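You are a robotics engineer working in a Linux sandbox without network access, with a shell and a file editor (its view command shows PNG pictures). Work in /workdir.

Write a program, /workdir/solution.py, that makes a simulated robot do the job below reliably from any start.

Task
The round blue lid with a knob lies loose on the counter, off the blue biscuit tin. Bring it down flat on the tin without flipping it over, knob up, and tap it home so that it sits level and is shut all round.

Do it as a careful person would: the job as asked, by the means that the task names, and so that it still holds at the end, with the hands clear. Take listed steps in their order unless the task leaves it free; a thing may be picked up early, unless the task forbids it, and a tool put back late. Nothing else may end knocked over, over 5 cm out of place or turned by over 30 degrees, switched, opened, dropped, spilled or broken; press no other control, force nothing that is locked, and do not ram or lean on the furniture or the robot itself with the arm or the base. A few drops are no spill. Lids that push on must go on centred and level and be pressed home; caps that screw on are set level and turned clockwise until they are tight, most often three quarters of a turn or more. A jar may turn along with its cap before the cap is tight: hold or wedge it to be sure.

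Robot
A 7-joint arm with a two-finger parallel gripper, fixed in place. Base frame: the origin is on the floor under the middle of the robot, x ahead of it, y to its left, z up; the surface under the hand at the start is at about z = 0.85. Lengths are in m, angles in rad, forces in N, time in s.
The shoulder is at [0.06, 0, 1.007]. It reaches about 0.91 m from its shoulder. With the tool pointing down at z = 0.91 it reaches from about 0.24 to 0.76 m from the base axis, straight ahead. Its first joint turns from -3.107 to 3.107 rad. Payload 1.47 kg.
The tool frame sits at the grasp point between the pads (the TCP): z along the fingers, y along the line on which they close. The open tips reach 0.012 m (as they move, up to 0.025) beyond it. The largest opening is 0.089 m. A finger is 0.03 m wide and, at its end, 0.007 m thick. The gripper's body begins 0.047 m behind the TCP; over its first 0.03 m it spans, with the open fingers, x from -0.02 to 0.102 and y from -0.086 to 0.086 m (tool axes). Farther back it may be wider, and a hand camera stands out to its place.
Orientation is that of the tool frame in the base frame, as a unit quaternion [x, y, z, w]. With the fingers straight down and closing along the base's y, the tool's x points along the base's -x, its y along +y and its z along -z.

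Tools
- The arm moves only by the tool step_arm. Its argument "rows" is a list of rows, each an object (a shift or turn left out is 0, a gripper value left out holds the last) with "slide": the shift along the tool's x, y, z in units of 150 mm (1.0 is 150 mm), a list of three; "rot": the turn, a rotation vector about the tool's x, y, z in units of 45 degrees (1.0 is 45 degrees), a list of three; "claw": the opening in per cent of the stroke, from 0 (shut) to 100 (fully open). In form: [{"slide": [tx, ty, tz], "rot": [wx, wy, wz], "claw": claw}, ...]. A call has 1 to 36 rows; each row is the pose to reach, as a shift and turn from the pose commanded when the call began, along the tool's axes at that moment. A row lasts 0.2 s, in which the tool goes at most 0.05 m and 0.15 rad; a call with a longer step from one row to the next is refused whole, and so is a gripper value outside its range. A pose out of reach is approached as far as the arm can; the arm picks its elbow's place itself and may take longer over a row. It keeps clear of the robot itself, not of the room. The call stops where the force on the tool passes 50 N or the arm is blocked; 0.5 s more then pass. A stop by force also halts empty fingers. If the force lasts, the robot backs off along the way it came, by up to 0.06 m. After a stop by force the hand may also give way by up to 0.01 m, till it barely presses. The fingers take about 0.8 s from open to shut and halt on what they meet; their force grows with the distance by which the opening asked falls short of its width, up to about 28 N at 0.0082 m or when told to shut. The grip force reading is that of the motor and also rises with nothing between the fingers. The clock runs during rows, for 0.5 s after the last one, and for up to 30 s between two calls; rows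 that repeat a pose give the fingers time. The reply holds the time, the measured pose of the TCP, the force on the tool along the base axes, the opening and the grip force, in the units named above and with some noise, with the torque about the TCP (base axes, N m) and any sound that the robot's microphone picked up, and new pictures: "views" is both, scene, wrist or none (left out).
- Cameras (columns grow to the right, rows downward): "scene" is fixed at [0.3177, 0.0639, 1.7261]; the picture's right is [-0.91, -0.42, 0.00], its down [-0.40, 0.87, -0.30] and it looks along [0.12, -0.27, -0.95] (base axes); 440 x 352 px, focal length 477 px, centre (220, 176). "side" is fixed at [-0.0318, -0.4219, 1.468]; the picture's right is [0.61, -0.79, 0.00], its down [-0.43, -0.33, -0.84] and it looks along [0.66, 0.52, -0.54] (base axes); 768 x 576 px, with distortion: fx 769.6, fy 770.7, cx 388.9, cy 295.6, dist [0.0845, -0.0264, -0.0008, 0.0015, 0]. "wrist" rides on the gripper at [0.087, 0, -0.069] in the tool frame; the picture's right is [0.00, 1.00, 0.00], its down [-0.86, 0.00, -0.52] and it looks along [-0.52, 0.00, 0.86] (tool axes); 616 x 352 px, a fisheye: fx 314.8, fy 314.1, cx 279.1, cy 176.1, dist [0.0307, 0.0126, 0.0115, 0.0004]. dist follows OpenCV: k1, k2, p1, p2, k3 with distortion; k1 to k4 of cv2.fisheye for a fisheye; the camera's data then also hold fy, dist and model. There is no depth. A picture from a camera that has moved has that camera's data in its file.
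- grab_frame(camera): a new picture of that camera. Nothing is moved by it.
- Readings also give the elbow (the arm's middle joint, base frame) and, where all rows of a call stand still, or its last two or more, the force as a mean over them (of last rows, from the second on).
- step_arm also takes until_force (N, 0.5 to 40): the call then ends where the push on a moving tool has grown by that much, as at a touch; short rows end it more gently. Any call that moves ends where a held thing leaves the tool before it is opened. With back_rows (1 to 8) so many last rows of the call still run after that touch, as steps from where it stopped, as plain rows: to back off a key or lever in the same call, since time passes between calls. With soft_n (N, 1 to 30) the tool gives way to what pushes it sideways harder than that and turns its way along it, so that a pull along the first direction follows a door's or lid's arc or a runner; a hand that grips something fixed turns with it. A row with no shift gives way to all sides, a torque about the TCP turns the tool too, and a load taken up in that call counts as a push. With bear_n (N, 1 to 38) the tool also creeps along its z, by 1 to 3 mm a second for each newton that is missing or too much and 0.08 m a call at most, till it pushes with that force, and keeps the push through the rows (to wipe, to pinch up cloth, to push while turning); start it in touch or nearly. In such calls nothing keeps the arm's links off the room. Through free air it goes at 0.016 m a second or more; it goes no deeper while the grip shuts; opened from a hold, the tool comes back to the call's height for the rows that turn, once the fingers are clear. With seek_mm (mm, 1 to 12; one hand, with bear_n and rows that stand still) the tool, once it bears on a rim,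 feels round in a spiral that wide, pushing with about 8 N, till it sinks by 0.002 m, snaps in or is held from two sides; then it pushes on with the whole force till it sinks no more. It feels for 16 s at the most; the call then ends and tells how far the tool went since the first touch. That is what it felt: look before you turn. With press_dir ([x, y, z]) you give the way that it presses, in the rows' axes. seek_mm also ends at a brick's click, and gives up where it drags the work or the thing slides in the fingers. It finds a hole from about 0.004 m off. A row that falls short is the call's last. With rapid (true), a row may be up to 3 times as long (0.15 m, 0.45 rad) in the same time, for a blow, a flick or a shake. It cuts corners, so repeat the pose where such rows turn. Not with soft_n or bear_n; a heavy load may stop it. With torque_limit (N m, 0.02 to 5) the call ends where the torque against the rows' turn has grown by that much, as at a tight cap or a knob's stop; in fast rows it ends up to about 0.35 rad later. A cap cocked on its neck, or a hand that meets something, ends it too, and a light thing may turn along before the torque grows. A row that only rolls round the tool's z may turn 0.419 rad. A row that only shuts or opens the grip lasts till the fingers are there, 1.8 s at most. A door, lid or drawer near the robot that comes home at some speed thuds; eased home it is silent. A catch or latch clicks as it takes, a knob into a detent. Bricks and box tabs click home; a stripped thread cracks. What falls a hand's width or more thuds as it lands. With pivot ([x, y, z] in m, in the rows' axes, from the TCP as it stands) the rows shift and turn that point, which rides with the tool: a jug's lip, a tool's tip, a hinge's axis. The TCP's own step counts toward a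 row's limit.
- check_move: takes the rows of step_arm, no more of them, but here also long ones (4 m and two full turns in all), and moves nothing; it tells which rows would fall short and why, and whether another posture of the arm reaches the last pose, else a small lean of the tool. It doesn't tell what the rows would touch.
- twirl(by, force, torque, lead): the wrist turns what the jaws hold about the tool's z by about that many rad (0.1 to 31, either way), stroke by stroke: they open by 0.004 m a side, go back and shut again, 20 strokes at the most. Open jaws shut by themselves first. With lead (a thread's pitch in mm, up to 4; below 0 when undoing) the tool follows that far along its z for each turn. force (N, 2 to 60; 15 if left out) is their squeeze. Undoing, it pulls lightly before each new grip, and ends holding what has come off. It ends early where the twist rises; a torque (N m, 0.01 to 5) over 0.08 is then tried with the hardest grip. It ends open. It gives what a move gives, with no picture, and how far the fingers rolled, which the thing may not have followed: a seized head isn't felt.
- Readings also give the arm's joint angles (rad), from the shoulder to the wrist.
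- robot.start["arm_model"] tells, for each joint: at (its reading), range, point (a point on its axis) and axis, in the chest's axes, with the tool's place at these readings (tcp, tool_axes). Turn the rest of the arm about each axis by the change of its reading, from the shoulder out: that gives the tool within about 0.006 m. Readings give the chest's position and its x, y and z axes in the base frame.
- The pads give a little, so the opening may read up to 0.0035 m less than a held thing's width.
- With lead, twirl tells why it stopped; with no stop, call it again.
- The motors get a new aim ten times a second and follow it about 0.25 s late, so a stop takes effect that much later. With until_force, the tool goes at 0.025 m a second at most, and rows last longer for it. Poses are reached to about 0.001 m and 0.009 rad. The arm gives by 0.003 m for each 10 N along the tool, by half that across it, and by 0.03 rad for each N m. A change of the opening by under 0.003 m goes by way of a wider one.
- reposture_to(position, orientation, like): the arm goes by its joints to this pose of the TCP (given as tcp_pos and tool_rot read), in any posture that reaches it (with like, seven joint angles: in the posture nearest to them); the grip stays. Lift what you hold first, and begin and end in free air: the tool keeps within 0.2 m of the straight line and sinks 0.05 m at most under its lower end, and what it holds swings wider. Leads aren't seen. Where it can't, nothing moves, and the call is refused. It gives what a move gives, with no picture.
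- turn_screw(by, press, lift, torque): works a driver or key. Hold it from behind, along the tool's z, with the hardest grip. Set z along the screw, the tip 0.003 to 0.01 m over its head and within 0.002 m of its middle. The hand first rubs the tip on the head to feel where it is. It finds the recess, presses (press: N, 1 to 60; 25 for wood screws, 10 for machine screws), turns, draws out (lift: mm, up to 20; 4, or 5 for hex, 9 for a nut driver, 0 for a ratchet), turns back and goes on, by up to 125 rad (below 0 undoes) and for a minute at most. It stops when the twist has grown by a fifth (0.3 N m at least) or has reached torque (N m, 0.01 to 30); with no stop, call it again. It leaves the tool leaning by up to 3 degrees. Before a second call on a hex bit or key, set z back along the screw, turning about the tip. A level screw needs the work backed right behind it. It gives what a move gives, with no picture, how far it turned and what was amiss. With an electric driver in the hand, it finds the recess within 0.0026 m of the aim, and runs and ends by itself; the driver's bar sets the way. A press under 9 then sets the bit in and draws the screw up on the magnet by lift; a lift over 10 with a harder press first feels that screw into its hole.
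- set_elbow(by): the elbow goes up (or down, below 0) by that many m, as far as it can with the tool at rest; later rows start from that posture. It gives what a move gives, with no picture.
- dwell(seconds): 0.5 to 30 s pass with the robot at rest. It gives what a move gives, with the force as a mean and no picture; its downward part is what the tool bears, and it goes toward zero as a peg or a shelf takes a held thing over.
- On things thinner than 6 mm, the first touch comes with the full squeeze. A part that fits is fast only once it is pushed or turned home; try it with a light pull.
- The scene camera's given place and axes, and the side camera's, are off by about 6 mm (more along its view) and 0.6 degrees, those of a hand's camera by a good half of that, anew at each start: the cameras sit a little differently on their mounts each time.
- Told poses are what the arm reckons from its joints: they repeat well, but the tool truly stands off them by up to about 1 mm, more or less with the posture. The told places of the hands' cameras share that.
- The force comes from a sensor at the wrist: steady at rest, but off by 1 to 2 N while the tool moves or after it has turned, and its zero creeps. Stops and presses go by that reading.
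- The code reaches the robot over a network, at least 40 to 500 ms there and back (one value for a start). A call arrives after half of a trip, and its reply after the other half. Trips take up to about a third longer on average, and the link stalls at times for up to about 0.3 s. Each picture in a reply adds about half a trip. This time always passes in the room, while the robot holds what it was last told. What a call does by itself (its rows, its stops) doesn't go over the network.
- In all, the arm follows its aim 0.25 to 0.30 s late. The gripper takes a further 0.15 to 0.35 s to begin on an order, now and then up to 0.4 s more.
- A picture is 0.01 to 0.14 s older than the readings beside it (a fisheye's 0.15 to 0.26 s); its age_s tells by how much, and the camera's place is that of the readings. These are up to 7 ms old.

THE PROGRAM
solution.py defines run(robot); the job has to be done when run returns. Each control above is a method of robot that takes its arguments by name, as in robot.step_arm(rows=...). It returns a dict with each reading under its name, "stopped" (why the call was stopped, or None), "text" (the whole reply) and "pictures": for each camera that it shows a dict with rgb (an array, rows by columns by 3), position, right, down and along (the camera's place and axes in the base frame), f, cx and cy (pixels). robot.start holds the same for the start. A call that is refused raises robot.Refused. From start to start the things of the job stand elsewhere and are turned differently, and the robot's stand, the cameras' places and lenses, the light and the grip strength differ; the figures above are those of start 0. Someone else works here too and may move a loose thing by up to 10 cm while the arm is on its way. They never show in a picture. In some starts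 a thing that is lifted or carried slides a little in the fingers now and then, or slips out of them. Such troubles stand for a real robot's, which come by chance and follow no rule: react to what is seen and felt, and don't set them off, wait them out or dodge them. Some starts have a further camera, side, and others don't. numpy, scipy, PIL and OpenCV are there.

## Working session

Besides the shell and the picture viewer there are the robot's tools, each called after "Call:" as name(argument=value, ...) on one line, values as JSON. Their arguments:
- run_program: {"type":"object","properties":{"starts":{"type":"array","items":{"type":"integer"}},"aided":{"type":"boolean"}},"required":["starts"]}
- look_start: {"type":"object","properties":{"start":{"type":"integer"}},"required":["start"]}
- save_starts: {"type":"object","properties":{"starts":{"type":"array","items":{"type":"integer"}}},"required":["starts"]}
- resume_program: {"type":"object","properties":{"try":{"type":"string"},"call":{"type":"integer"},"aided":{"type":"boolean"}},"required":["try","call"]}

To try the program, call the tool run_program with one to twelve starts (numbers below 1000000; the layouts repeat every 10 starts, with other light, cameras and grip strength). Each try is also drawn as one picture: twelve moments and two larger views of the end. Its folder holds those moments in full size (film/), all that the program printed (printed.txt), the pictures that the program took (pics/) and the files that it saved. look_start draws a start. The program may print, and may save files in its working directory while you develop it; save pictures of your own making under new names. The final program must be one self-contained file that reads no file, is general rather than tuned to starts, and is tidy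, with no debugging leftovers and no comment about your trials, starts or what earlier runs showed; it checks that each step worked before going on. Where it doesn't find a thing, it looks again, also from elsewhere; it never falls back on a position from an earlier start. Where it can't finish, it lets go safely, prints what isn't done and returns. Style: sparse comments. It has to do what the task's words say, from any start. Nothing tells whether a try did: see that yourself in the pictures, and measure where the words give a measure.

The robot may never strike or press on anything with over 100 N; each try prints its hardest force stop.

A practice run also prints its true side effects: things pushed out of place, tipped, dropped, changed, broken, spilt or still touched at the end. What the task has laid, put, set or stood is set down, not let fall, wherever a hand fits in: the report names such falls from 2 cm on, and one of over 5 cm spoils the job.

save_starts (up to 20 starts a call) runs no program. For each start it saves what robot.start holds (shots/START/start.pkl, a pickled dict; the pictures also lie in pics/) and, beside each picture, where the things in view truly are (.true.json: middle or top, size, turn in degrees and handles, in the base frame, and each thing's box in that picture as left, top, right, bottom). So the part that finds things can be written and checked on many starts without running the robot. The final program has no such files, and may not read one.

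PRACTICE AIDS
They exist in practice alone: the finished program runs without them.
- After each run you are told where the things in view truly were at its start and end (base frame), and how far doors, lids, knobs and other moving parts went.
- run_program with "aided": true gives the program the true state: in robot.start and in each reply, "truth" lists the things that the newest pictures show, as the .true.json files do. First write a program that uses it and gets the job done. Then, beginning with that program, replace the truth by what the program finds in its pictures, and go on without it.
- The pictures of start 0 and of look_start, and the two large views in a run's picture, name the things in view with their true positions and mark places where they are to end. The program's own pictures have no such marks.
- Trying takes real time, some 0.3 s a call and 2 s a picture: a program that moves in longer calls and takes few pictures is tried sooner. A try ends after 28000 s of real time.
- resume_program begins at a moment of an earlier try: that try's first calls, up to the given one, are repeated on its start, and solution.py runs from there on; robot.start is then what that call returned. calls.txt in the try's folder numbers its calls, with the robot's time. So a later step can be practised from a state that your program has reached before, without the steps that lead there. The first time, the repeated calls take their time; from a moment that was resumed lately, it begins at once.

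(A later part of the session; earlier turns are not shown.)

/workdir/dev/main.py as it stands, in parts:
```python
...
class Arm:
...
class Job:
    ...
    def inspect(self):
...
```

Call:
run_program(starts=[6020,6131,6242,6353,6464,6575,6686,6797,6808,6919])

```text
start 6020: the program ran to its end; ended at 90 s after 56 calls; force stops 0; side effects: none; picture: runs/023_start6020/film.png
truly, at the start (base frame, m): biscuit tin middle [0.477, -0.025, 0.892], turned 91.0 degrees; lid middle [0.54, -0.24, 0.867], turned -90.0 degrees
truly, at the end (base frame, m): biscuit tin middle [0.477, -0.025, 0.892], turned 91.0 degrees; lid middle [0.477, -0.026, 0.939], turned -66.0 degrees; microwave high power button middle [0.645, 0.253, 1.043], slid to -0.0 (shut 0.0, open 0.001); microwave 10 s button middle [0.645, 0.26, 0.994], slid to -0.0 (shut 0.0, open 0.001); microwave medium power button middle [0.645, 0.281, 1.043], slid to -0.0 (shut 0.0, open 0.001); microwave start button middle [0.645, 0.26, 0.961], slid to -0.0 (shut 0.0, open 0.001); microwave low power button middle [0.645, 0.309, 1.043], slid to -0.0 (shut 0.0, open 0.001); microwave 1 min button middle [0.645, 0.302, 0.994], slid to -0.0 (shut 0.0, open 0.001); microwave stop button middle [0.645, 0.302, 0.961], slid to -0.0 (shut 0.0, open 0.001)
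truly, parts that move: microwave high power button slides from 0 (shut) to 1 (open) mm: -0 at the start, -0 to -0 on the way, -0 at the end; microwave 10 s button slides from 0 (shut) to 1 (open) mm: -0 at the start, -0 to -0 on the way, -0 at the end; microwave start button slides from 0 (shut) to 1 (open) mm: -0 at the start, -0 to -0 on the way, -0 at the end; microwave medium power button slides from 0 (shut) to 1 (open) mm: -0 at the start, -0 to -0 on the way, -0 at the end; microwave 1 min button slides from 0 (shut) to 1 (open) mm: -0 at the start, -0 to -0 on the way, -0 at the end; microwave low power button slides from 0 (shut) to 1 (open) mm: -0 at the start, -0 to -0 on the way, -0 at the end; microwave stop button slides from 0 (shut) to 1 (open) mm: -0 at the start, -0 to -0 on the way, -0 at the end
The lid is on the tin, level and tapped home.

start 6131: the program ran to its end; ended at 98 s after 57 calls; force stops 0; side effects: none; picture: runs/023_start6131/film.png
truly, at the start (base frame, m): biscuit tin middle [0.475, 0.125, 0.892], turned 178.0 degrees; microwave high power button middle [0.645, 0.253, 1.043], slid to -0.0 (shut 0.0, open 0.001); microwave medium power button middle [0.645, 0.281, 1.043], slid to -0.0 (shut 0.0, open 0.001); microwave 10 s button middle [0.645, 0.26, 0.994], slid to -0.0 (shut 0.0, open 0.001); microwave low power button middle [0.645, 0.309, 1.043], slid to -0.0 (shut 0.0, open 0.001); microwave start button middle [0.645, 0.26, 0.961], slid to -0.0 (shut 0.0, open 0.001); microwave 1 min button middle [0.645, 0.302, 0.994], slid to -0.0 (shut 0.0, open 0.001); lid middle [0.54, -0.24, 0.867], turned -90.0 degrees; microwave stop button middle [0.645, 0.302, 0.961], slid to -0.0 (shut 0.0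, open 0.001)
truly, at the end (base frame, m): biscuit tin middle [0.475, 0.125, 0.892], turned 178.0 degrees; lid middle [0.475, 0.125, 0.938], turned -47.0 degrees; microwave high power button middle [0.645, 0.253, 1.043], slid to -0.0 (shut 0.0, open 0.001); microwave 10 s button middle [0.645, 0.26, 0.994], slid to -0.0 (shut 0.0, open 0.001); microwave medium power button middle [0.645, 0.281, 1.043], slid to -0.0 (shut 0.0, open 0.001); microwave start button middle [0.645, 0.26, 0.961], slid to -0.0 (shut 0.0, open 0.001); microwave low power button middle [0.645, 0.309, 1.043], slid to -0.0 (shut 0.0, open 0.001); microwave 1 min button middle [0.645, 0.302, 0.994], slid to -0.0 (shut 0.0, open 0.001); microwave stop button middle [0.645, 0.302, 0.961], slid to -0.0 (shut 0.0, open 0.001)
truly, parts that move: microwave high power button slides from 0 (shut) to 1 (open) mm: -0 at the start, -0 to -0 on the way, -0 at the end; microwave medium power button slides from 0 (shut) to 1 (open) mm: -0 at the start, -0 to -0 on the way, -0 at the end; microwave 10 s button slides from 0 (shut) to 1 (open) mm: -0 at the start, -0 to -0 on the way, -0 at the end; microwave low power button slides from 0 (shut) to 1 (open) mm: -0 at the start, -0 to -0 on the way, -0 at the end; microwave start button slides from 0 (shut) to 1 (open) mm: -0 at the start, -0 to -0 on the way, -0 at the end; microwave 1 min button slides from 0 (shut) to 1 (open) mm: -0 at the start, -0 to -0 on the way, -0 at the end; microwave stop button slides from 0 (shut) to 1 (open) mm: -0 at the start, -0 to -0 on the way, -0 at the end; microwave door turns from 0 (shut) to 100 (open) degrees: 0 at the start, 0 to 0 on the way, 0 at the end
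The lid is on the tin, level and tapped home.

start 6242: the program ran to its end; ended at 104 s after 60 calls; force stops 0; side effects: none; picture: runs/023_start6242/film.png
truly, at the start (base frame, m): biscuit tin middle [0.574, -0.003, 0.892], turned 121.0 degrees; microwave high power button middle [0.695, 0.203, 1.043], slid to -0.0 (shut 0.0, open 0.001); microwave medium power button middle [0.695, 0.231, 1.043], slid to -0.0 (shut 0.0, open 0.001); microwave low power button middle [0.695, 0.259, 1.043], slid to -0.0 (shut 0.0, open 0.001); microwave 10 s button middle [0.695, 0.21, 0.994], slid to -0.0 (shut 0.0, open 0.001); microwave 1 min button middle [0.695, 0.252, 0.994], slid to -0.0 (shut 0.0, open 0.001); microwave start button middle [0.695, 0.21, 0.961], slid to -0.0 (shut 0.0, open 0.001); microwave stop button middle [0.695, 0.252, 0.961], slid to -0.0 (shut 0.0, open 0.001)
truly, at the end (base frame, m): biscuit tin middle [0.574, -0.003, 0.892], turned 121.0 degrees; lid middle [0.574, -0.003, 0.938], turned -62.0 degrees; microwave high power button middle [0.695, 0.203, 1.043], slid to -0.0 (shut 0.0, open 0.001); microwave 10 s button middle [0.695, 0.21, 0.994], slid to -0.0 (shut 0.0, open 0.001); microwave medium power button middle [0.695, 0.231, 1.043], slid to -0.0 (shut 0.0, open 0.001); microwave start button middle [0.695, 0.21, 0.961], slid to -0.0 (shut 0.0, open 0.001); microwave low power button middle [0.695, 0.259, 1.043], slid to -0.0 (shut 0.0, open 0.001); microwave 1 min button middle [0.695, 0.252, 0.994], slid to -0.0 (shut 0.0, open 0.001); microwave stop button middle [0.695, 0.252, 0.961], slid to -0.0 (shut 0.0, open 0.001)
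truly, parts that move: microwave high power button slides from 0 (shut) to 1 (open) mm: -0 at the start, -0 to -0 on the way, -0 at the end; microwave medium power button slides from 0 (shut) to 1 (open) mm: -0 at the start, -0 to -0 on the way, -0 at the end; microwave low power button slides from 0 (shut) to 1 (open) mm: -0 at the start, -0 to -0 on the way, -0 at the end; microwave 10 s button slides from 0 (shut) to 1 (open) mm: -0 at the start, -0 to -0 on the way, -0 at the end; microwave 1 min button slides from 0 (shut) to 1 (open) mm: -0 at the start, -0 to -0 on the way, -0 at the end; microwave start button slides from 0 (shut) to 1 (open) mm: -0 at the start, -0 to -0 on the way, -0 at the end; microwave stop button slides from 0 (shut) to 1 (open) mm: -0 at the start, -0 to -0 on the way, -0 at the end
The lid is on the tin, level and tapped home.

start 6353: the program ran to its end; ended at 96 s after 56 calls; force stops 0; side effects: none; picture: runs/023_start6353/film.png
truly, at the start (base frame, m): biscuit tin middle [0.561, 0.24, 0.892], turned 98.0 degrees; lid middle [0.59, -0.24, 0.867], turned -90.0 degrees
truly, at the end (base frame, m): biscuit tin middle [0.561, 0.24, 0.892], turned 98.0 degrees; lid middle [0.561, 0.24, 0.938], turned -37.0 degrees; microwave high power button middle [0.695, 0.253, 1.043], slid to -0.0 (shut 0.0, open 0.001); microwave 10 s button middle [0.695, 0.26, 0.994], slid to -0.0 (shut 0.0, open 0.001); microwave medium power button middle [0.695, 0.281, 1.043], slid to -0.0 (shut 0.0, open 0.001); microwave start button middle [0.695, 0.26, 0.961], slid to -0.0 (shut 0.0, open 0.001); microwave low power button middle [0.695, 0.309, 1.043], slid to -0.0 (shut 0.0, open 0.001); microwave 1 min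 button middle [0.695, 0.302, 0.994], slid to -0.0 (shut 0.0, open 0.001); microwave stop button middle [0.695, 0.302, 0.961], slid to -0.0 (shut 0.0, open 0.001)
truly, parts that move: microwave high power button slides from 0 (shut) to 1 (open) mm: -0 at the start, -0 to -0 on the way, -0 at the end; microwave medium power button slides from 0 (shut) to 1 (open) mm: -0 at the start, -0 to -0 on the way, -0 at the end; microwave 10 s button slides from 0 (shut) to 1 (open) mm: -0 at the start, -0 to -0 on the way, -0 at the end; microwave low power button slides from 0 (shut) to 1 (open) mm: -0 at the start, -0 to -0 on the way, -0 at the end; microwave 1 min button slides from 0 (shut) to 1 (open) mm: -0 at the start, -0 to -0 on the way, -0 at the end; microwave start button slides from 0 (shut) to 1 (open) mm: -0 at the start, -0 to -0 on the way, -0 at the end; microwave stop button slides from 0 (shut) to 1 (open) mm: -0 at the start, -0 to -0 on the way, -0 at the end; microwave door turns from 0 (shut) to 100 (open) degrees: 0 at the start, 0 to 0 on the way, 0 at the end
The lid is on the tin, level and tapped home.

start 6464: the program ran to its end; ended at 262 s after 148 calls; force stops 1, the hardest at 50 N; side effects: none; picture: runs/023_start6464/film.png
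truly, at the start (base frame, m): biscuit tin middle [0.643, 0.006, 0.893], turned 7.0 degrees; lid middle [0.64, -0.24, 0.867], turned -90.0 degrees
truly, at the end (base frame, m): biscuit tin middle [0.645, 0.006, 0.893], turned 7.0 degrees; lid middle [0.645, 0.006, 0.94], turned -58.0 degrees
truly, parts that move: microwave high power button slides from 0 (shut) to 1 (open) mm: -0 at the start, -0 to -0 on the way, -0 at the end; microwave 10 s button slides from 0 (shut) to 1 (open) mm: -0 at the start, -0 to -0 on the way, -0 at the end; microwave start button slides from 0 (shut) to 1 (open) mm: -0 at the start, -0 to -0 on the way, -0 at the end; microwave medium power button slides from 0 (shut) to 1 (open) mm: -0 at the start, -0 to -0 on the way, -0 at the end; microwave 1 min button slides from 0 (shut) to 1 (open) mm: -0 at the start, -0 to -0 on the way, -0 at the end; microwave low power button slides from 0 (shut) to 1 (open) mm: -0 at the start, -0 to -0 on the way, -0 at the end; microwave stop button slides from 0 (shut) to 1 (open) mm: -0 at the start, -0 to -0 on the way, -0 at the end
Setback: a move was stopped in row 8: the held thing left the tool; the commanded pose is now the measured one
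Setback: a move was stopped in row 7: the held thing left the tool; the commanded pose is now the measured one
Setback: a move was stopped in row 7: the held thing left the tool; the commanded pose is now the measured one
The lid is on the tin, level and tapped home.

start 6575: the program ran to its end; ended at 108 s after 58 calls; force stops 0; side effects: none; picture: runs/023_start6575/film.png
truly, at the start (base frame, m): biscuit tin middle [0.64, 0.012, 0.893], turned 54.0 degrees; lid middle [0.64, -0.29, 0.867], turned -90.0 degrees
truly, at the end (base frame, m): biscuit tin middle [0.642, 0.012, 0.893], turned 54.0 degrees; lid middle [0.642, 0.012, 0.94], turned -63.0 degrees; microwave high power button middle [0.745, 0.203, 1.043], slid to -0.0 (shut 0.0, open 0.001); microwave 10 s button middle [0.745, 0.21, 0.994], slid to -0.0 (shut 0.0, open 0.001); microwave medium power button middle [0.745, 0.231, 1.043], slid to -0.0 (shut 0.0, open 0.001)
truly, parts that move: microwave high power button slides from 0 (shut) to 1 (open) mm: -0 at the start, -0 to -0 on the way, -0 at the end; microwave 10 s button slides from 0 (shut) to 1 (open) mm: -0 at the start, -0 to -0 on the way, -0 at the end; microwave medium power button slides from 0 (shut) to 1 (open) mm: -0 at the start, -0 to -0 on the way, -0 at the end; microwave start button slides from 0 (shut) to 1 (open) mm: -0 at the start, -0 to -0 on the way, -0 at the end; microwave low power button slides from 0 (shut) to 1 (open) mm: -0 at the start, -0 to -0 on the way, -0 at the end; microwave 1 min button slides from 0 (shut) to 1 (open) mm: -0 at the start, -0 to -0 on the way, -0 at the end; microwave stop button slides from 0 (shut) to 1 (open) mm: -0 at the start, -0 to -0 on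 the way, -0 at the end; microwave door turns from 0 (shut) to 100 (open) degrees: 0 at the start, 0 to 0 on the way, 0 at the end
The lid is on the tin, level and tapped home.

start 6686: the program ran to its end; ended at 105 s after 56 calls; force stops 0; side effects: none; picture: runs/023_start6686/film.png
truly, at the start (base frame, m): biscuit tin middle [0.697, -0.044, 0.894], turned 115.0 degrees
truly, at the end (base frame, m): biscuit tin middle [0.702, -0.044, 0.894], turned 115.0 degrees; lid middle [0.702, -0.044, 0.94], turned -64.0 degrees; microwave high power button middle [0.745, 0.153, 1.043], slid to -0.0 (shut 0.0, open 0.001); microwave 10 s button middle [0.745, 0.16, 0.994], slid to -0.0 (shut 0.0, open 0.001); microwave medium power button middle [0.745, 0.181, 1.043], slid to -0.0 (shut 0.0, open 0.001); microwave start button middle [0.745, 0.16, 0.961], slid to -0.0 (shut 0.0, open 0.001)
truly, parts that move: microwave high power button slides from 0 (shut) to 1 (open) mm: -0 at the start, -0 to -0 on the way, -0 at the end; microwave 10 s button slides from 0 (shut) to 1 (open) mm: -0 at the start, -0 to -0 on the way, -0 at the end; microwave medium power button slides from 0 (shut) to 1 (open) mm: -0 at the start, -0 to -0 on the way, -0 at the end; microwave start button slides from 0 (shut) to 1 (open) mm: -0 at the start, -0 to -0 on the way, -0 at the end; microwave low power button slides from 0 (shut) to 1 (open) mm: -0 at the start, -0 to -0 on the way, -0 at the end; microwave 1 min button slides from 0 (shut) to 1 (open) mm: -0 at the start, -0 to -0 on the way, -0 at the end; microwave stop button slides from 0 (shut) to 1 (open) mm: -0 at the start, -0 to -0 on the way, -0 at the end; microwave door turns from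 0 (shut) to 100 (open) degrees: 0 at the start, 0 to 0 on the way, 0 at the end
The lid is on the tin, level and tapped home.

start 6797: the program ran to its end; ended at 93 s after 59 calls; force stops 0; side effects: none; picture: runs/023_start6797/film.png
truly, at the start (base frame, m): biscuit tin middle [0.522, 0.013, 0.892], turned 95.0 degrees; microwave high power button middle [0.645, 0.203, 1.043], slid to -0.0 (shut 0.0, open 0.001); microwave medium power button middle [0.645, 0.231, 1.043], slid to -0.0 (shut 0.0, open 0.001); microwave 10 s button middle [0.645, 0.21, 0.994], slid to -0.0 (shut 0.0, open 0.001); microwave low power button middle [0.645, 0.259, 1.043], slid to -0.0 (shut 0.0, open 0.001); microwave start button middle [0.645, 0.21, 0.961], slid to -0.0 (shut 0.0, open 0.001)
truly, at the end (base frame, m): biscuit tin middle [0.522, 0.013, 0.892], turned 95.0 degrees; lid middle [0.522, 0.013, 0.939], turned -58.0 degrees; microwave high power button middle [0.645, 0.203, 1.043], slid to -0.0 (shut 0.0, open 0.001); microwave 10 s button middle [0.645, 0.21, 0.994], slid to -0.0 (shut 0.0, open 0.001); microwave medium power button middle [0.645, 0.231, 1.043], slid to -0.0 (shut 0.0, open 0.001); microwave start button middle [0.645, 0.21, 0.961], slid to -0.0 (shut 0.0, open 0.001); microwave low power button middle [0.645, 0.259, 1.043], slid to -0.0 (shut 0.0, open 0.001); microwave 1 min button middle [0.645, 0.252, 0.994], slid to -0.0 (shut 0.0, open 0.001); microwave stop button middle [0.645, 0.252, 0.961], slid to -0.0 (shut 0.0, open 0.001)
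truly, parts that move: microwave high power button slides from 0 (shut) to 1 (open) mm: -0 at the start, -0 to -0 on the way, -0 at the end; microwave medium power button slides from 0 (shut) to 1 (open) mm: -0 at the start, -0 to -0 on the way, -0 at the end; microwave 10 s button slides from 0 (shut) to 1 (open) mm: -0 at the start, -0 to -0 on the way, -0 at the end; microwave low power button slides from 0 (shut) to 1 (open) mm: -0 at the start, -0 to -0 on the way, -0 at the end; microwave start button slides from 0 (shut) to 1 (open) mm: -0 at the start, -0 to -0 on the way, -0 at the end; microwave 1 min button slides from 0 (shut) to 1 (open) mm: -0 at the start, -0 to -0 on the way, -0 at the end; microwave stop button slides from 0 (shut) to 1 (open) mm: -0 at the start, -0 to -0 on the way, -0 at the end; microwave door turns from 0 (shut) to 100 (open) degrees: 0 at the start, 0 to 0 on the way, 0 at the end
The lid is on the tin, level and tapped home.

start 6808: the program ran to its end; ended at 104 s after 56 calls; force stops 0; side effects: none; picture: runs/023_start6808/film.png
truly, at the start (base frame, m): biscuit tin middle [0.64, -0.112, 0.894], turned -92.0 degrees; microwave high power button middle [0.695, 0.153, 1.043], slid to -0.0 (shut 0.0, open 0.001); microwave medium power button middle [0.695, 0.181, 1.043], slid to -0.0 (shut 0.0, open 0.001); microwave 10 s button middle [0.695, 0.16, 0.994], slid to -0.0 (shut 0.0, open 0.001); microwave low power button middle [0.695, 0.209, 1.043], slid to -0.0 (shut 0.0, open 0.001); microwave start button middle [0.695, 0.16, 0.961], slid to -0.0 (shut 0.0, open 0.001); microwave 1 min button middle [0.695, 0.202, 0.994], slid to -0.0 (shut 0.0, open 0.001)
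truly, at the end (base frame, m): biscuit tin middle [0.644, -0.113, 0.894], turned -92.0 degrees; lid middle [0.643, -0.113, 0.939], turned -68.0 degrees; microwave high power button middle [0.695, 0.153, 1.043], slid to -0.0 (shut 0.0, open 0.001); microwave 10 s button middle [0.695, 0.16, 0.994], slid to -0.0 (shut 0.0, open 0.001); microwave medium power button middle [0.695, 0.181, 1.043], slid to -0.0 (shut 0.0, open 0.001); microwave start button middle [0.695, 0.16, 0.961], slid to -0.0 (shut 0.0, open 0.001); microwave low power button middle [0.695, 0.209, 1.043], slid to -0.0 (shut 0.0, open 0.001); microwave 1 min button middle [0.695, 0.202, 0.994], slid to -0.0 (shut 0.0, open 0.001); microwave stop button middle [0.695, 0.202, 0.961], slid to -0.0 (shut 0.0, open 0.001)
truly, parts that move: microwave high power button slides from 0 (shut) to 1 (open) mm: -0 at the start, -0 to -0 on the way, -0 at the end; microwave medium power button slides from 0 (shut) to 1 (open) mm: -0 at the start, -0 to -0 on the way, -0 at the end; microwave 10 s button slides from 0 (shut) to 1 (open) mm: -0 at the start, -0 to -0 on the way, -0 at the end; microwave low power button slides from 0 (shut) to 1 (open) mm: -0 at the start, -0 to -0 on the way, -0 at the end; microwave start button slides from 0 (shut) to 1 (open) mm: -0 at the start, -0 to -0 on the way, -0 at the end; microwave 1 min button slides from 0 (shut) to 1 (open) mm: -0 at the start, -0 to -0 on the way, -0 at the end; microwave stop button slides from 0 (shut) to 1 (open) mm: -0 at the start, -0 to -0 on the way, -0 at the end
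The lid is on the tin, level and tapped home.

start 6919: the program ran to its end; ended at 94 s after 56 calls; force stops 0; side effects: none; picture: runs/023_start6919/film.png
truly, at the start (base frame, m): biscuit tin middle [0.671, -0.029, 0.894], turned -171.0 degrees
truly, at the end (base frame, m): biscuit tin middle [0.671, -0.029, 0.894], turned -171.0 degrees; lid middle [0.671, -0.029, 0.941], turned -61.0 degrees; microwave high power button middle [0.695, 0.153, 1.043], slid to -0.0 (shut 0.0, open 0.001); microwave 10 s button middle [0.695, 0.16, 0.994], slid to -0.0 (shut 0.0, open 0.001); microwave medium power button middle [0.695, 0.181, 1.043], slid to -0.0 (shut 0.0, open 0.001); microwave start button middle [0.695, 0.16, 0.961], slid to -0.0 (shut 0.0, open 0.001); microwave low power button middle [0.695, 0.209, 1.043], slid to -0.0 (shut 0.0, open 0.001); microwave 1 min button middle [0.695, 0.202, 0.994], slid to -0.0 (shut 0.0, open 0.001); microwave stop button middle [0.695, 0.202, 0.961], slid to -0.0 (shut 0.0, open 0.001)
truly, parts that move: microwave high power button slides from 0 (shut) to 1 (open) mm: -0 at the start, -0 to -0 on the way, -0 at the end; microwave 10 s button slides from 0 (shut) to 1 (open) mm: -0 at the start, -0 to -0 on the way, -0 at the end; microwave medium power button slides from 0 (shut) to 1 (open) mm: -0 at the start, -0 to -0 on the way, -0 at the end; microwave start button slides from 0 (shut) to 1 (open) mm: -0 at the start, -0 to -0 on the way, -0 at the end; microwave low power button slides from 0 (shut) to 1 (open) mm: -0 at the start, -0 to -0 on the way, -0 at the end; microwave 1 min button slides from 0 (shut) to 1 (open) mm: -0 at the start, -0 to -0 on the way, -0 at the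 end; microwave stop button slides from 0 (shut) to 1 (open) mm: -0 at the start, -0 to -0 on the way, -0 at the end; microwave door turns from 0 (shut) to 100 (open) degrees: 0 at the start, 0 to 0 on the way, 0 at the end
The lid is on the tin, level and tapped home.
```

```bash
cd /workdir && cat runs/023_start6464/printed.txt; cut -c1-220 runs/023_start6464/calls.txt | head -160; ls runs/023_start6464 runs/023_start6464/pics | head -80
```

```text
Setback: a move was stopped in row 8: the held thing left the tool; the commanded pose is now the measured one
Setback: a move was stopped in row 7: the held thing left the tool; the commanded pose is now the measured one
Setback: a move was stopped in row 7: the held thing left the tool; the commanded pose is now the measured one
The lid is on the tin, level and tapped home.
1 2.9 s step_arm
2 9.4 s reposture_to
3 12.9 s step_arm
4 13.2 s grab_frame
5 15.5 s step_arm
6 15.8 s grab_frame
7 17.8 s step_arm
8 18.1 s grab_frame
9 20.1 s step_arm
10 23.1 s step_arm
11 23.4 s grab_frame
12 25.5 s step_arm
13 25.8 s grab_frame
14 27.3 s step_arm
15 31.9 s step_arm
16 33.1 s step_arm
17 33.4 s grab_frame
18 35.1 s step_arm
19 36.4 s step_arm
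20 37.6 s step_arm
21 39.3 s step_arm
22 41.6 s step_arm
23 43.3 s step_arm
24 45.2 s step_arm
25 47.3 s step_arm
26 51.7 s step_arm
27 52.0 s grab_frame
28 54.4 s step_arm
29 54.7 s grab_frame
30 55.1 s grab_frame
31 55.6 s grab_frame
32 60.6 s step_arm
33 60.9 s grab_frame
34 63.2 s step_arm
35 63.5 s grab_frame
36 65.4 s step_arm
37 65.7 s grab_frame
38 67.7 s step_arm
39 70.8 s step_arm
40 71.1 s grab_frame
41 73.0 s step_arm
42 73.3 s grab_frame
43 74.9 s step_arm
44 79.7 s step_arm
45 81.0 s step_arm
46 81.2 s grab_frame
47 82.9 s step_arm
48 84.2 s step_arm
49 85.4 s step_arm
50 86.7 s step_arm
51 88.3 s step_arm
52 92.4 s step_arm
53 94.8 s step_arm
54 96.9 s step_arm
55 98.5 s step_arm
56 99.8 s step_arm
57 104.6 s step_arm
58 104.9 s grab_frame
59 107.9 s step_arm
60 108.2 s grab_frame
61 108.6 s grab_frame
62 109.0 s grab_frame
63 113.2 s step_arm
64 113.5 s grab_frame
65 115.8 s step_arm
66 116.1 s grab_frame
67 118.1 s step_arm
68 118.4 s grab_frame
69 120.4 s step_arm
70 123.4 s step_arm
71 123.7 s grab_frame
72 125.8 s step_arm
73 126.1 s grab_frame
74 127.7 s step_arm
75 132.7 s step_arm
76 134.0 s step_arm
77 134.2 s grab_frame
78 135.9 s step_arm
79 137.1 s step_arm
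80 138.8 s step_arm
81 142.9 s step_arm
82 145.2 s step_arm
83 146.8 s step_arm
84 148.7 s step_arm
85 150.1 s step_arm
86 154.6 s step_arm
87 154.9 s grab_frame
88 157.3 s step_arm
89 157.6 s grab_frame
90 158.0 s grab_frame
91 158.5 s grab_frame
92 163.4 s step_arm
93 163.7 s grab_frame
94 165.9 s step_arm
95 166.4 s grab_frame
96 168.4 s step_arm
97 168.8 s grab_frame
98 170.8 s step_arm
99 173.8 s step_arm
100 174.1 s grab_frame
101 176.2 s step_arm
102 176.5 s grab_frame
103 178.2 s step_arm
104 183.3 s step_arm
105 184.6 s step_arm
106 184.9 s grab_frame
107 186.6 s step_arm
108 187.8 s step_arm
109 189.1 s step_arm
110 190.3 s step_arm
111 192.2 s step_arm
112 196.2 s step_arm
113 198.5 s step_arm
114 198.8 s grab_frame
115 202.3 s step_arm
116 202.6 s grab_frame
117 204.8 s step_arm
118 205.1 s grab_frame
119 207.2 s step_arm
120 207.5 s grab_frame
121 209.0 s step_arm
122 209.3 s grab_frame
123 212.4 s step_arm
124 212.6 s grab_frame
125 214.3 s step_arm
126 216.3 s step_arm
127 217.6 s step_arm
128 217.8 s grab_frame
129 219.4 s step_arm
130 222.9 s step_arm
131 224.2 s step_arm
132 225.6 s step_arm
133 225.9 s grab_frame
134 227.7 s step_arm
135 232.7 s step_arm
136 234.0 s step_arm
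137 235.8 s step_arm
138 240.9 s step_arm
139 242.3 s step_arm
140 244.1 s step_arm
141 249.1 s step_arm
142 250.5 s step_arm
143 252.4 s step_arm
144 252.7 s grab_frame
145 254.8 s step_arm
146 256.7 s step_arm
147 258.2 s step_arm
148 261.5 s step_arm
runs/023_start6464:
calls.txt
film
film.png
pics
printed.txt
solution.py

runs/023_start6464/pics:
000_scene.json
000_scene.png
000_side.json
000_side.png
000_wrist.json
000_wrist.png
005_wrist.json
005_wrist.png
008_wrist.json
008_wrist.png
010_wrist.json
010_wrist.png
014_wrist.json
014_wrist.png
016_wrist.json
016_wrist.png
021_wrist.json
021_wrist.png
034_wrist.json
034_wrist.png
036_scene.json
036_scene.png
037_wrist.json
037_wrist.png
038_side.json
038_side.png
041_wrist.json
041_wrist.png
043_wrist.json
043_wrist.png
045_wrist.json
045_wrist.png
050_wrist.json
050_wrist.png
052_wrist.json
052_wrist.png
057_wrist.json
057_wrist.png
073_wrist.json
073_wrist.png
075_scene.json
075_scene.png
076_wrist.json
076_wrist.png
077_side.json
077_side.png
079_wrist.json
079_wrist.png
082_wrist.json
082_wrist.png
084_wrist.json
084_wrist.png
088_wrist.json
088_wrist.png
090_wrist.json
090_wrist.png
095_wrist.json
095_wrist.png
107_wrist.json
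107_wrist.png
109_scene.json
109_scene.png
110_wrist.json
110_wrist.png
111_side.json
111_side.png
113_wrist.json
113_wrist.png
116_wrist.json
116_wrist.png
118_wrist.json
```

View /workdir/runs/023_start6464/film.png

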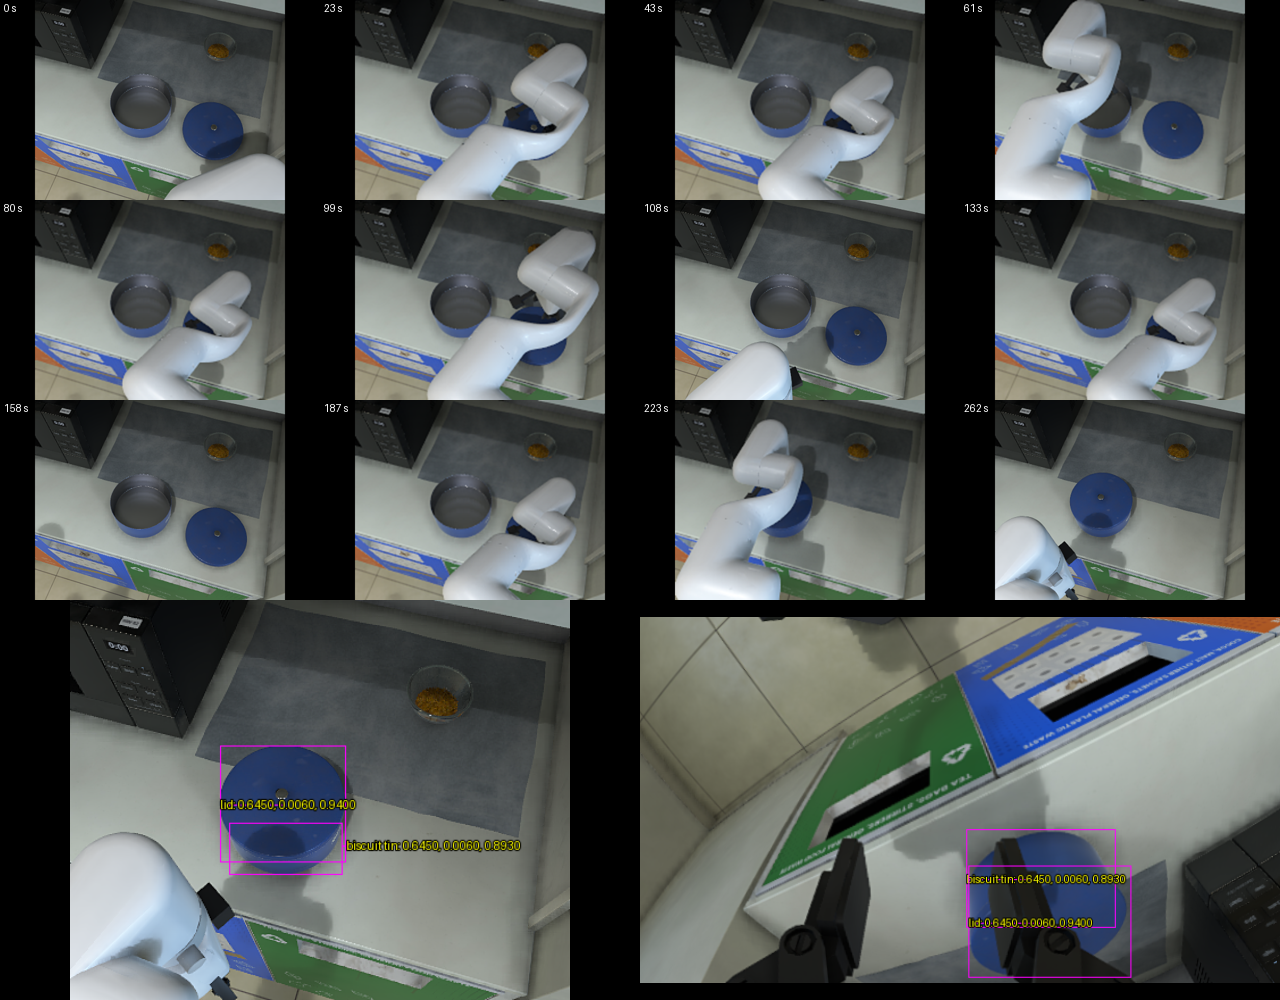

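```bash
cd /workdir && sed -n 368,396p solution.py; python dev/bowl.py 023
```

```text
    def holds_knob(self):
        return abs(self.width - 2 * KNOB_R) < 0.008

    def step(self, rows, **options):
        """Runs the rows, listens for the lid's catch and tells why they stopped, if they did."""
        self.reply = self.robot.step_arm(rows=rows, **options)
        heard = str(self.reply.get("heard"))
        if "snap" in heard or "pop" in heard:
            self.latched = heard.rfind("snap") > heard.rfind("pop")
        return self.reply["stopped"]

    def row(self, shift, turn=np.zeros(3)):
        return {"slide": (self.rot.inv().apply(shift) / 0.15).tolist(), "rot": (turn / (np.pi / 4)).tolist()}

    def move(self, target, rot=None, claw=None, pace=0.04):
        """Eases through free air to the pose, or as near to it as the arm reaches."""
        shift = target - self.pos
        turn = np.zeros(3) if rot is None else (self.rot.inv() * rot).as_rotvec()
        count = min(35, 1 + int(1.5 * max(np.linalg.norm(shift) / pace, np.linalg.norm(turn) / 0.14)))
        rows = []
        for t in np.r_[1:count + 1, count] / count:
            s = t * t * (3 - 2 * t)
            point = self.pos + s * shift
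            nearest = within_reach(point, self.rot * Rot.from_rotvec(s * turn))
            rows.append(self.row(s * (shift + nearest - point), s * turn))
        if claw is not None:
            rows[0]["claw"] = claw
        self.travel(rows)

start6020 [(0, 848, -204), (27, 852, -198), (27, 892, -200)]
start6131 [(0, 872, -215), (29, 829, -197), (29, 867, -203)]
start6242 [(14, 903, -249), (28, 899, -252), (28, 940, -252)]
start6353 [(14, 904, -201), (39, 923, -227), (64, 912, -241)]
start6464 [(14, 980, -203), (124, 960, -197), (138, 980, -203)]
start6575 [(14, 947, -245), (30, 944, -245), (30, 982, -248)]
start6686 [(5, 931, -283), (28, 927, -297), (28, 965, -301)]
start6797 [(0, 872, -260), (28, 851, -249), (28, 892, -253)]
start6808 [(5, 883, -301), (16, 904, -302), (27, 925, -300)]
start6919 [(5, 924, -330), (16, 906, -299), (27, 925, -300)]
```

```bash
cd /workdir && cat dev/main.py > solution.py && cat >> solution.py <<'EOF'


_step = Arm.step
def _logged(self, rows, **options):
    import inspect
    out = _step(self, rows, **options)
    r = self.reply
    if out or r.get("heard"):
        names = [f.function for f in inspect.stack()[1:4]]
        print(round(r["time_s"], 1), names, np.round(r["tcp_pos"], 3), np.round(r["wrist_force"], 1), round(r["gripper_width"], 4), str(out)[:90], r.get("heard"))
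    return out
Arm.step = _logged
EOF
```

```text
(no output)
```

Call:
run_program(starts=[6464], aided=true)

```text
start 6464: the program ran to its end; ended at 155 s after 83 calls; force stops 0; side effects: none; picture: runs/024_start6464/film.png
truly, at the start (base frame, m): biscuit tin middle [0.643, 0.006, 0.893], turned 7.0 degrees; lid middle [0.64, -0.24, 0.867], turned -90.0 degrees
truly, at the end (base frame, m): biscuit tin middle [0.644, 0.006, 0.893], turned 7.0 degrees; lid middle [0.644, 0.006, 0.94], turned -63.0 degrees
truly, parts that move: microwave high power button slides from 0 (shut) to 1 (open) mm: -0 at the start, -0 to -0 on the way, -0 at the end; microwave 10 s button slides from 0 (shut) to 1 (open) mm: -0 at the start, -0 to -0 on the way, -0 at the end; microwave start button slides from 0 (shut) to 1 (open) mm: -0 at the start, -0 to -0 on the way, -0 at the end; microwave medium power button slides from 0 (shut) to 1 (open) mm: -0 at the start, -0 to -0 on the way, -0 at the end; microwave 1 min button slides from 0 (shut) to 1 (open) mm: -0 at the start, -0 to -0 on the way, -0 at the end; microwave low power button slides from 0 (shut) to 1 (open) mm: -0 at the start, -0 to -0 on the way, -0 at the end; microwave stop button slides from 0 (shut) to 1 (open) mm: -0 at the start, -0 to -0 on the way, -0 at the end
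31.8 ['feel', 'straddle_knob', 'pick_up'] [ 0.642 -0.242  0.892] [-0.4 -0.1  0. ] 0.0492 stopped in row 18: the force on the tool changed by as much as was asked; the commanded po None
41.8 ['travel', 'move', 'pick_up'] [ 0.641 -0.24   0.923] [-0.1 -0.3 -0.5] 0.0 stopped in row 1: the held thing left the tool; the commanded pose is now the measured one None
Setback: a move was stopped in row 1: the held thing left the tool; the commanded pose is now the measured one
80.9 ['feel', 'straddle_knob', 'pick_up'] [ 0.64  -0.24   0.893] [-0.3  0.5  0.6] 0.0489 stopped in row 21: the force on the tool changed by as much as was asked; the commanded po None
105.6 ['feel', 'seat', 'work'] [0.643 0.007 0.97 ] [-1.2 -0.1  0.9] 0.0204 stopped in row 16: the force on the tool changed by as much as was asked; the commanded po None
116.8 ['feel', 'tap', 'tap_home'] [0.642 0.006 0.991] [0.  0.  0.1] 0.0 None snap
The lid is on the tin, level and tapped home.
```

View /workdir/runs/023_start6353/film.png

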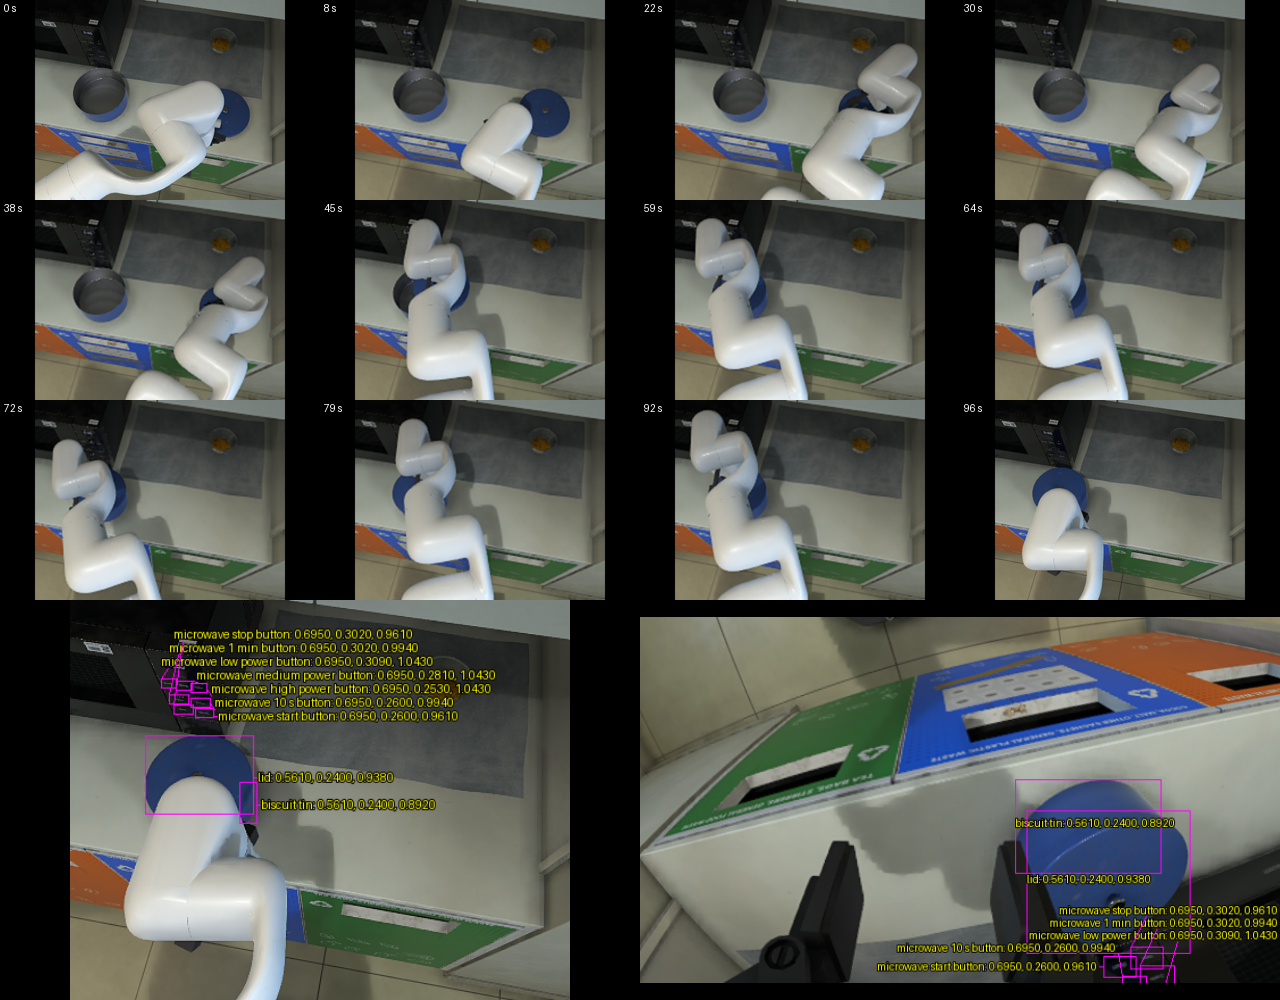

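```bash
cd /workdir && cat > solution.py <<'EOF'
def run(robot):
    r = robot.start
    print(r["time_s"], r["tcp_pos"], r["wrist_force"], r["stopped"], r.get("heard"))
    print(r["text"][:500])
EOF
for n in 6464; do grep -n "" runs/023_start$n/calls.txt | sed -n '100,145p' | tr '\n' ';' | cut -c1-1500; done; echo; grep -n "" runs/024_start6464/calls.txt | sed -n '55,83p' | tr '\n' ';'
```

```text
100:100 174.1 s grab_frame;101:101 176.2 s step_arm;102:102 176.5 s grab_frame;103:103 178.2 s step_arm;104:104 183.3 s step_arm;105:105 184.6 s step_arm;106:106 184.9 s grab_frame;107:107 186.6 s step_arm;108:108 187.8 s step_arm;109:109 189.1 s step_arm;110:110 190.3 s step_arm;111:111 192.2 s step_arm;112:112 196.2 s step_arm;113:113 198.5 s step_arm;114:114 198.8 s grab_frame;115:115 202.3 s step_arm;116:116 202.6 s grab_frame;117:117 204.8 s step_arm;118:118 205.1 s grab_frame;119:119 207.2 s step_arm;120:120 207.5 s grab_frame;121:121 209.0 s step_arm;122:122 209.3 s grab_frame;123:123 212.4 s step_arm;124:124 212.6 s grab_frame;125:125 214.3 s step_arm;126:126 216.3 s step_arm;127:127 217.6 s step_arm;128:128 217.8 s grab_frame;129:129 219.4 s step_arm;130:130 222.9 s step_arm;131:131 224.2 s step_arm;132:132 225.6 s step_arm;133:133 225.9 s grab_frame;134:134 227.7 s step_arm;135:135 232.7 s step_arm;136:136 234.0 s step_arm;137:137 235.8 s step_arm;138:138 240.9 s step_arm;139:139 242.3 s step_arm;140:140 244.1 s step_arm;141:141 249.1 s step_arm;142:142 250.5 s step_arm;143:143 252.4 s step_arm;144:144 252.7 s grab_frame;145:145 254.8 s step_arm;

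55:55 99.4 s grab_frame;56:56 100.9 s step_arm;57:57 101.5 s grab_frame;58:58 105.6 s step_arm;59:59 105.9 s grab_frame;60:60 108.0 s step_arm;61:61 109.7 s step_arm;62:62 111.5 s step_arm;63:63 111.8 s grab_frame;64:64 113.3 s step_arm;65:65 116.8 s step_arm;66:66 118.1 s step_arm;67:67 119.5 s step_arm;68:68 119.8 s grab_frame;69:69 121.5 s step_arm;70:70 126.2 s step_arm;71:71 127.5 s step_arm;72:72 129.4 s step_arm;73:73 134.4 s step_arm;74:74 135.7 s step_arm;75:75 137.6 s step_arm;76:76 142.6 s step_arm;77:77 143.9 s step_arm;78:78 145.9 s step_arm;79:79 146.2 s grab_frame;80:80 148.2 s step_arm;81:81 150.1 s step_arm;82:82 151.6 s step_arm;83:83 154.8 s step_arm;
```

Call:
resume_program(try="023_start6464", call=130, aided=true)

```text
start 6464: the program ran to its end; ended at 223 s after 0 calls; force stops 1, the hardest at 50 N; side effects: none; picture: runs/025_start6464/film.png
truly, at the start (base frame, m): biscuit tin middle [0.643, 0.006, 0.893], turned 7.0 degrees; lid middle [0.64, -0.24, 0.867], turned -90.0 degrees
truly, at the end (base frame, m): biscuit tin middle [0.644, 0.006, 0.893], turned 7.0 degrees; lid middle [0.644, 0.006, 0.94], turned -59.0 degrees; microwave high power button middle [0.745, 0.253, 1.043], slid to -0.0 (shut 0.0, open 0.001); microwave 10 s button middle [0.745, 0.26, 0.994], slid to -0.0 (shut 0.0, open 0.001); microwave start button middle [0.745, 0.26, 0.961], slid to -0.0 (shut 0.0, open 0.001); microwave medium power button middle [0.745, 0.281, 1.043], slid to -0.0 (shut 0.0, open 0.001); microwave 1 min button middle [0.745, 0.302, 0.994], slid to -0.0 (shut 0.0, open 0.001); microwave stop button middle [0.745, 0.302, 0.961], slid to -0.0 (shut 0.0, open 0.001); microwave low power button middle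 [0.745, 0.309, 1.043], slid to -0.0 (shut 0.0, open 0.001); counter mat middle [0.925, -0.094, 0.851], its own corners [[0.725, 0.207, 0.851], [0.726, -0.386, 0.851], [1.128, -0.392, 0.851], [1.127, 0.204, 0.851]], 100% lying open; glass rice bowl middle [0.951, -0.197, 0.879], turned -90.0 degrees; torn sachet corner middle [0.488, 0.215, 0.639], turned -86.0 degrees
truly, parts that move: microwave high power button slides from 0 (shut) to 1 (open) mm: -0 at the start, -0 to -0 on the way, -0 at the end; microwave 10 s button slides from 0 (shut) to 1 (open) mm: -0 at the start, -0 to -0 on the way, -0 at the end; microwave start button slides from 0 (shut) to 1 (open) mm: -0 at the start, -0 to -0 on the way, -0 at the end; microwave medium power button slides from 0 (shut) to 1 (open) mm: -0 at the start, -0 to -0 on the way, -0 at the end; microwave 1 min button slides from 0 (shut) to 1 (open) mm: -0 at the start, -0 to -0 on the way, -0 at the end; microwave low power button slides from 0 (shut) to 1 (open) mm: -0 at the start, -0 to -0 on the way, -0 at the end; microwave stop button slides from 0 (shut) to 1 (open) mm: -0 at the start, -0 to -0 on the way, -0 at the end
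222.9 [0.6413, 0.0062, 0.9911] [0.2, 0.0, -0.1] None snap
time_s: 222.9
tcp_pos: [0.6413, 0.0062, 0.9911]
tool_rot: [0.265, 0.964, -0.002, 0.005]
wrist_force: [0.2, 0.0, -0.1]
torque: [0.0, 0.03, -0.01]
gripper_width: 0.0
grip_force: 22.7
joint angles: [-0.171, 0.37, 0.23, 1.501, -0.096, 1.272, -2.532]
elbow: [0.213, -0.014, 1.2619]
joints allow a turn about the tool's z of: [5.76, -0.524]
a touch in row 10; it went on from row 12
chest position: [-0.0001, 0.0001, 1.0072]
chest axes: [[1.0, 0.0, 0.0], [0.0, 1.0, 0.0], [0.0, 0.0, 1.0]]
heard: snap
stops
```

Call:
resume_program(try="023_start6464", call=104, aided=true)

```text
start 6464: the program ran to its end; ended at 183 s after 0 calls; force stops 1, the hardest at 50 N; side effects: biscuit tin/cap is still touched; picture: runs/026_start6464/film.png
truly, at the start (base frame, m): biscuit tin middle [0.643, 0.006, 0.893], turned 7.0 degrees; lid middle [0.64, -0.24, 0.867], turned -90.0 degrees
truly, at the end (base frame, m): biscuit tin middle [0.643, 0.006, 0.893], turned 7.0 degrees; lid middle [0.622, -0.255, 0.867], turned -84.0 degrees; glass rice bowl middle [0.951, -0.197, 0.879], turned -90.0 degrees; counter mat middle [0.925, -0.094, 0.851], its own corners [[0.725, 0.207, 0.851], [0.726, -0.386, 0.851], [1.128, -0.392, 0.851], [1.127, 0.204, 0.851]], 100% lying open
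truly, parts that move: microwave high power button slides from 0 (shut) to 1 (open) mm: -0 at the start, -0 to -0 on the way, -0 at the end; microwave 10 s button slides from 0 (shut) to 1 (open) mm: -0 at the start, -0 to -0 on the way, -0 at the end; microwave start button slides from 0 (shut) to 1 (open) mm: -0 at the start, -0 to -0 on the way, -0 at the end; microwave medium power button slides from 0 (shut) to 1 (open) mm: -0 at the start, -0 to -0 on the way, -0 at the end; microwave 1 min button slides from 0 (shut) to 1 (open) mm: -0 at the start, -0 to -0 on the way, -0 at the end; microwave low power button slides from 0 (shut) to 1 (open) mm: -0 at the start, -0 to -0 on the way, -0 at the end; microwave stop button slides from 0 (shut) to 1 (open) mm: -0 at the start, -0 to -0 on the way, -0 at the end
183.3 [0.623, -0.2546, 0.892] [-0.2, -0.3, 0.5] stopped in row 22: the force on the tool changed by as much as was asked; the commanded pose now lies on the row's line, as far along as the tool got None
time_s: 183.3
tcp_pos: [0.623, -0.2546, 0.892]
tool_rot: [0.469, 0.883, 0.0, -0.001]
wrist_force: [-0.2, -0.3, 0.5]
torque: [0.05, -0.01, 0.0]
gripper_width: 0.0489
grip_force: 0.0
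joint angles: [-0.433, 0.569, 0.012, 1.475, -0.009, 1.1, -2.583]
elbow: [0.244, -0.084, 1.2259]
joints allow a turn about the tool's z of: [6.109, -0.524]
chest position: [-0.0001, 0.0001, 1.0072]
chest axes: [[1.0, 0.0, 0.0], [0.0, 1.0, 0.0], [0.0, 0.0, 1.0]]
stops so far: 1, the hardest at 50 N
stopped in row 22: th
```

Call:
resume_program(try="023_start6464", call=75, aided=true)

```text
start 6464: the program ran to its end; ended at 133 s after 0 calls; force stops 1, the hardest at 50 N; side effects: none; picture: runs/027_start6464/film.png
truly, at the start (base frame, m): biscuit tin middle [0.643, 0.006, 0.893], turned 7.0 degrees; lid middle [0.64, -0.24, 0.867], turned -90.0 degrees
truly, at the end (base frame, m): biscuit tin middle [0.643, 0.006, 0.893], turned 7.0 degrees; lid middle [0.626, -0.254, 0.867], turned -83.0 degrees; glass rice bowl middle [0.951, -0.197, 0.879], turned -90.0 degrees; counter mat middle [0.925, -0.094, 0.851], its own corners [[0.725, 0.207, 0.851], [0.726, -0.386, 0.851], [1.128, -0.392, 0.851], [1.127, 0.204, 0.851]], 100% lying open
truly, parts that move: microwave high power button slides from 0 (shut) to 1 (open) mm: -0 at the start, -0 to -0 on the way, -0 at the end; microwave 10 s button slides from 0 (shut) to 1 (open) mm: -0 at the start, -0 to -0 on the way, -0 at the end; microwave start button slides from 0 (shut) to 1 (open) mm: -0 at the start, -0 to -0 on the way, -0 at the end; microwave medium power button slides from 0 (shut) to 1 (open) mm: -0 at the start, -0 to -0 on the way, -0 at the end; microwave 1 min button slides from 0 (shut) to 1 (open) mm: -0 at the start, -0 to -0 on the way, -0 at the end; microwave low power button slides from 0 (shut) to 1 (open) mm: -0 at the start, -0 to -0 on the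 way, -0 at the end; microwave stop button slides from 0 (shut) to 1 (open) mm: -0 at the start, -0 to -0 on the way, -0 at the end
132.7 [0.6253, -0.2523, 0.8921] [-0.1, 0.2, 0.5] stopped in row 21: the force on the tool changed by as much as was asked; the commanded pose now lies on the row's line, as far along as the tool got None
time_s: 132.7
tcp_pos: [0.6253, -0.2523, 0.8921]
tool_rot: [0.467, 0.884, 0.003, 0.0]
wrist_force: [-0.1, 0.2, 0.5]
torque: [-0.02, 0.0, 0.0]
gripper_width: 0.0489
grip_force: 0.0
joint angles: [-0.475, 0.572, 0.07, 1.471, -0.037, 1.1, -2.569]
elbow: [0.242, -0.089, 1.2249]
joints allow a turn about the tool's z of: [6.109, -0.524]
chest position: [-0.0001, 0.0001, 1.0072]
chest axes: [[1.0, 0.0, 0.0], [0.0, 1.0, 0.0], [0.0, 0.0, 1.0]]
stops so far: 1, the hardest at 50 N
stopped in row 21: the
```

```bash
cd /workdir && cat > solution.py <<'EOF'
def run(robot):
    r = robot.start
    print(r["time_s"], r["tcp_pos"], r["wrist_force"], r["gripper_width"], r["stopped"], r.get("heard"))
    print([l for l in r["text"].splitlines() if "stop" in l])
EOF
```

```text
(no output)
```

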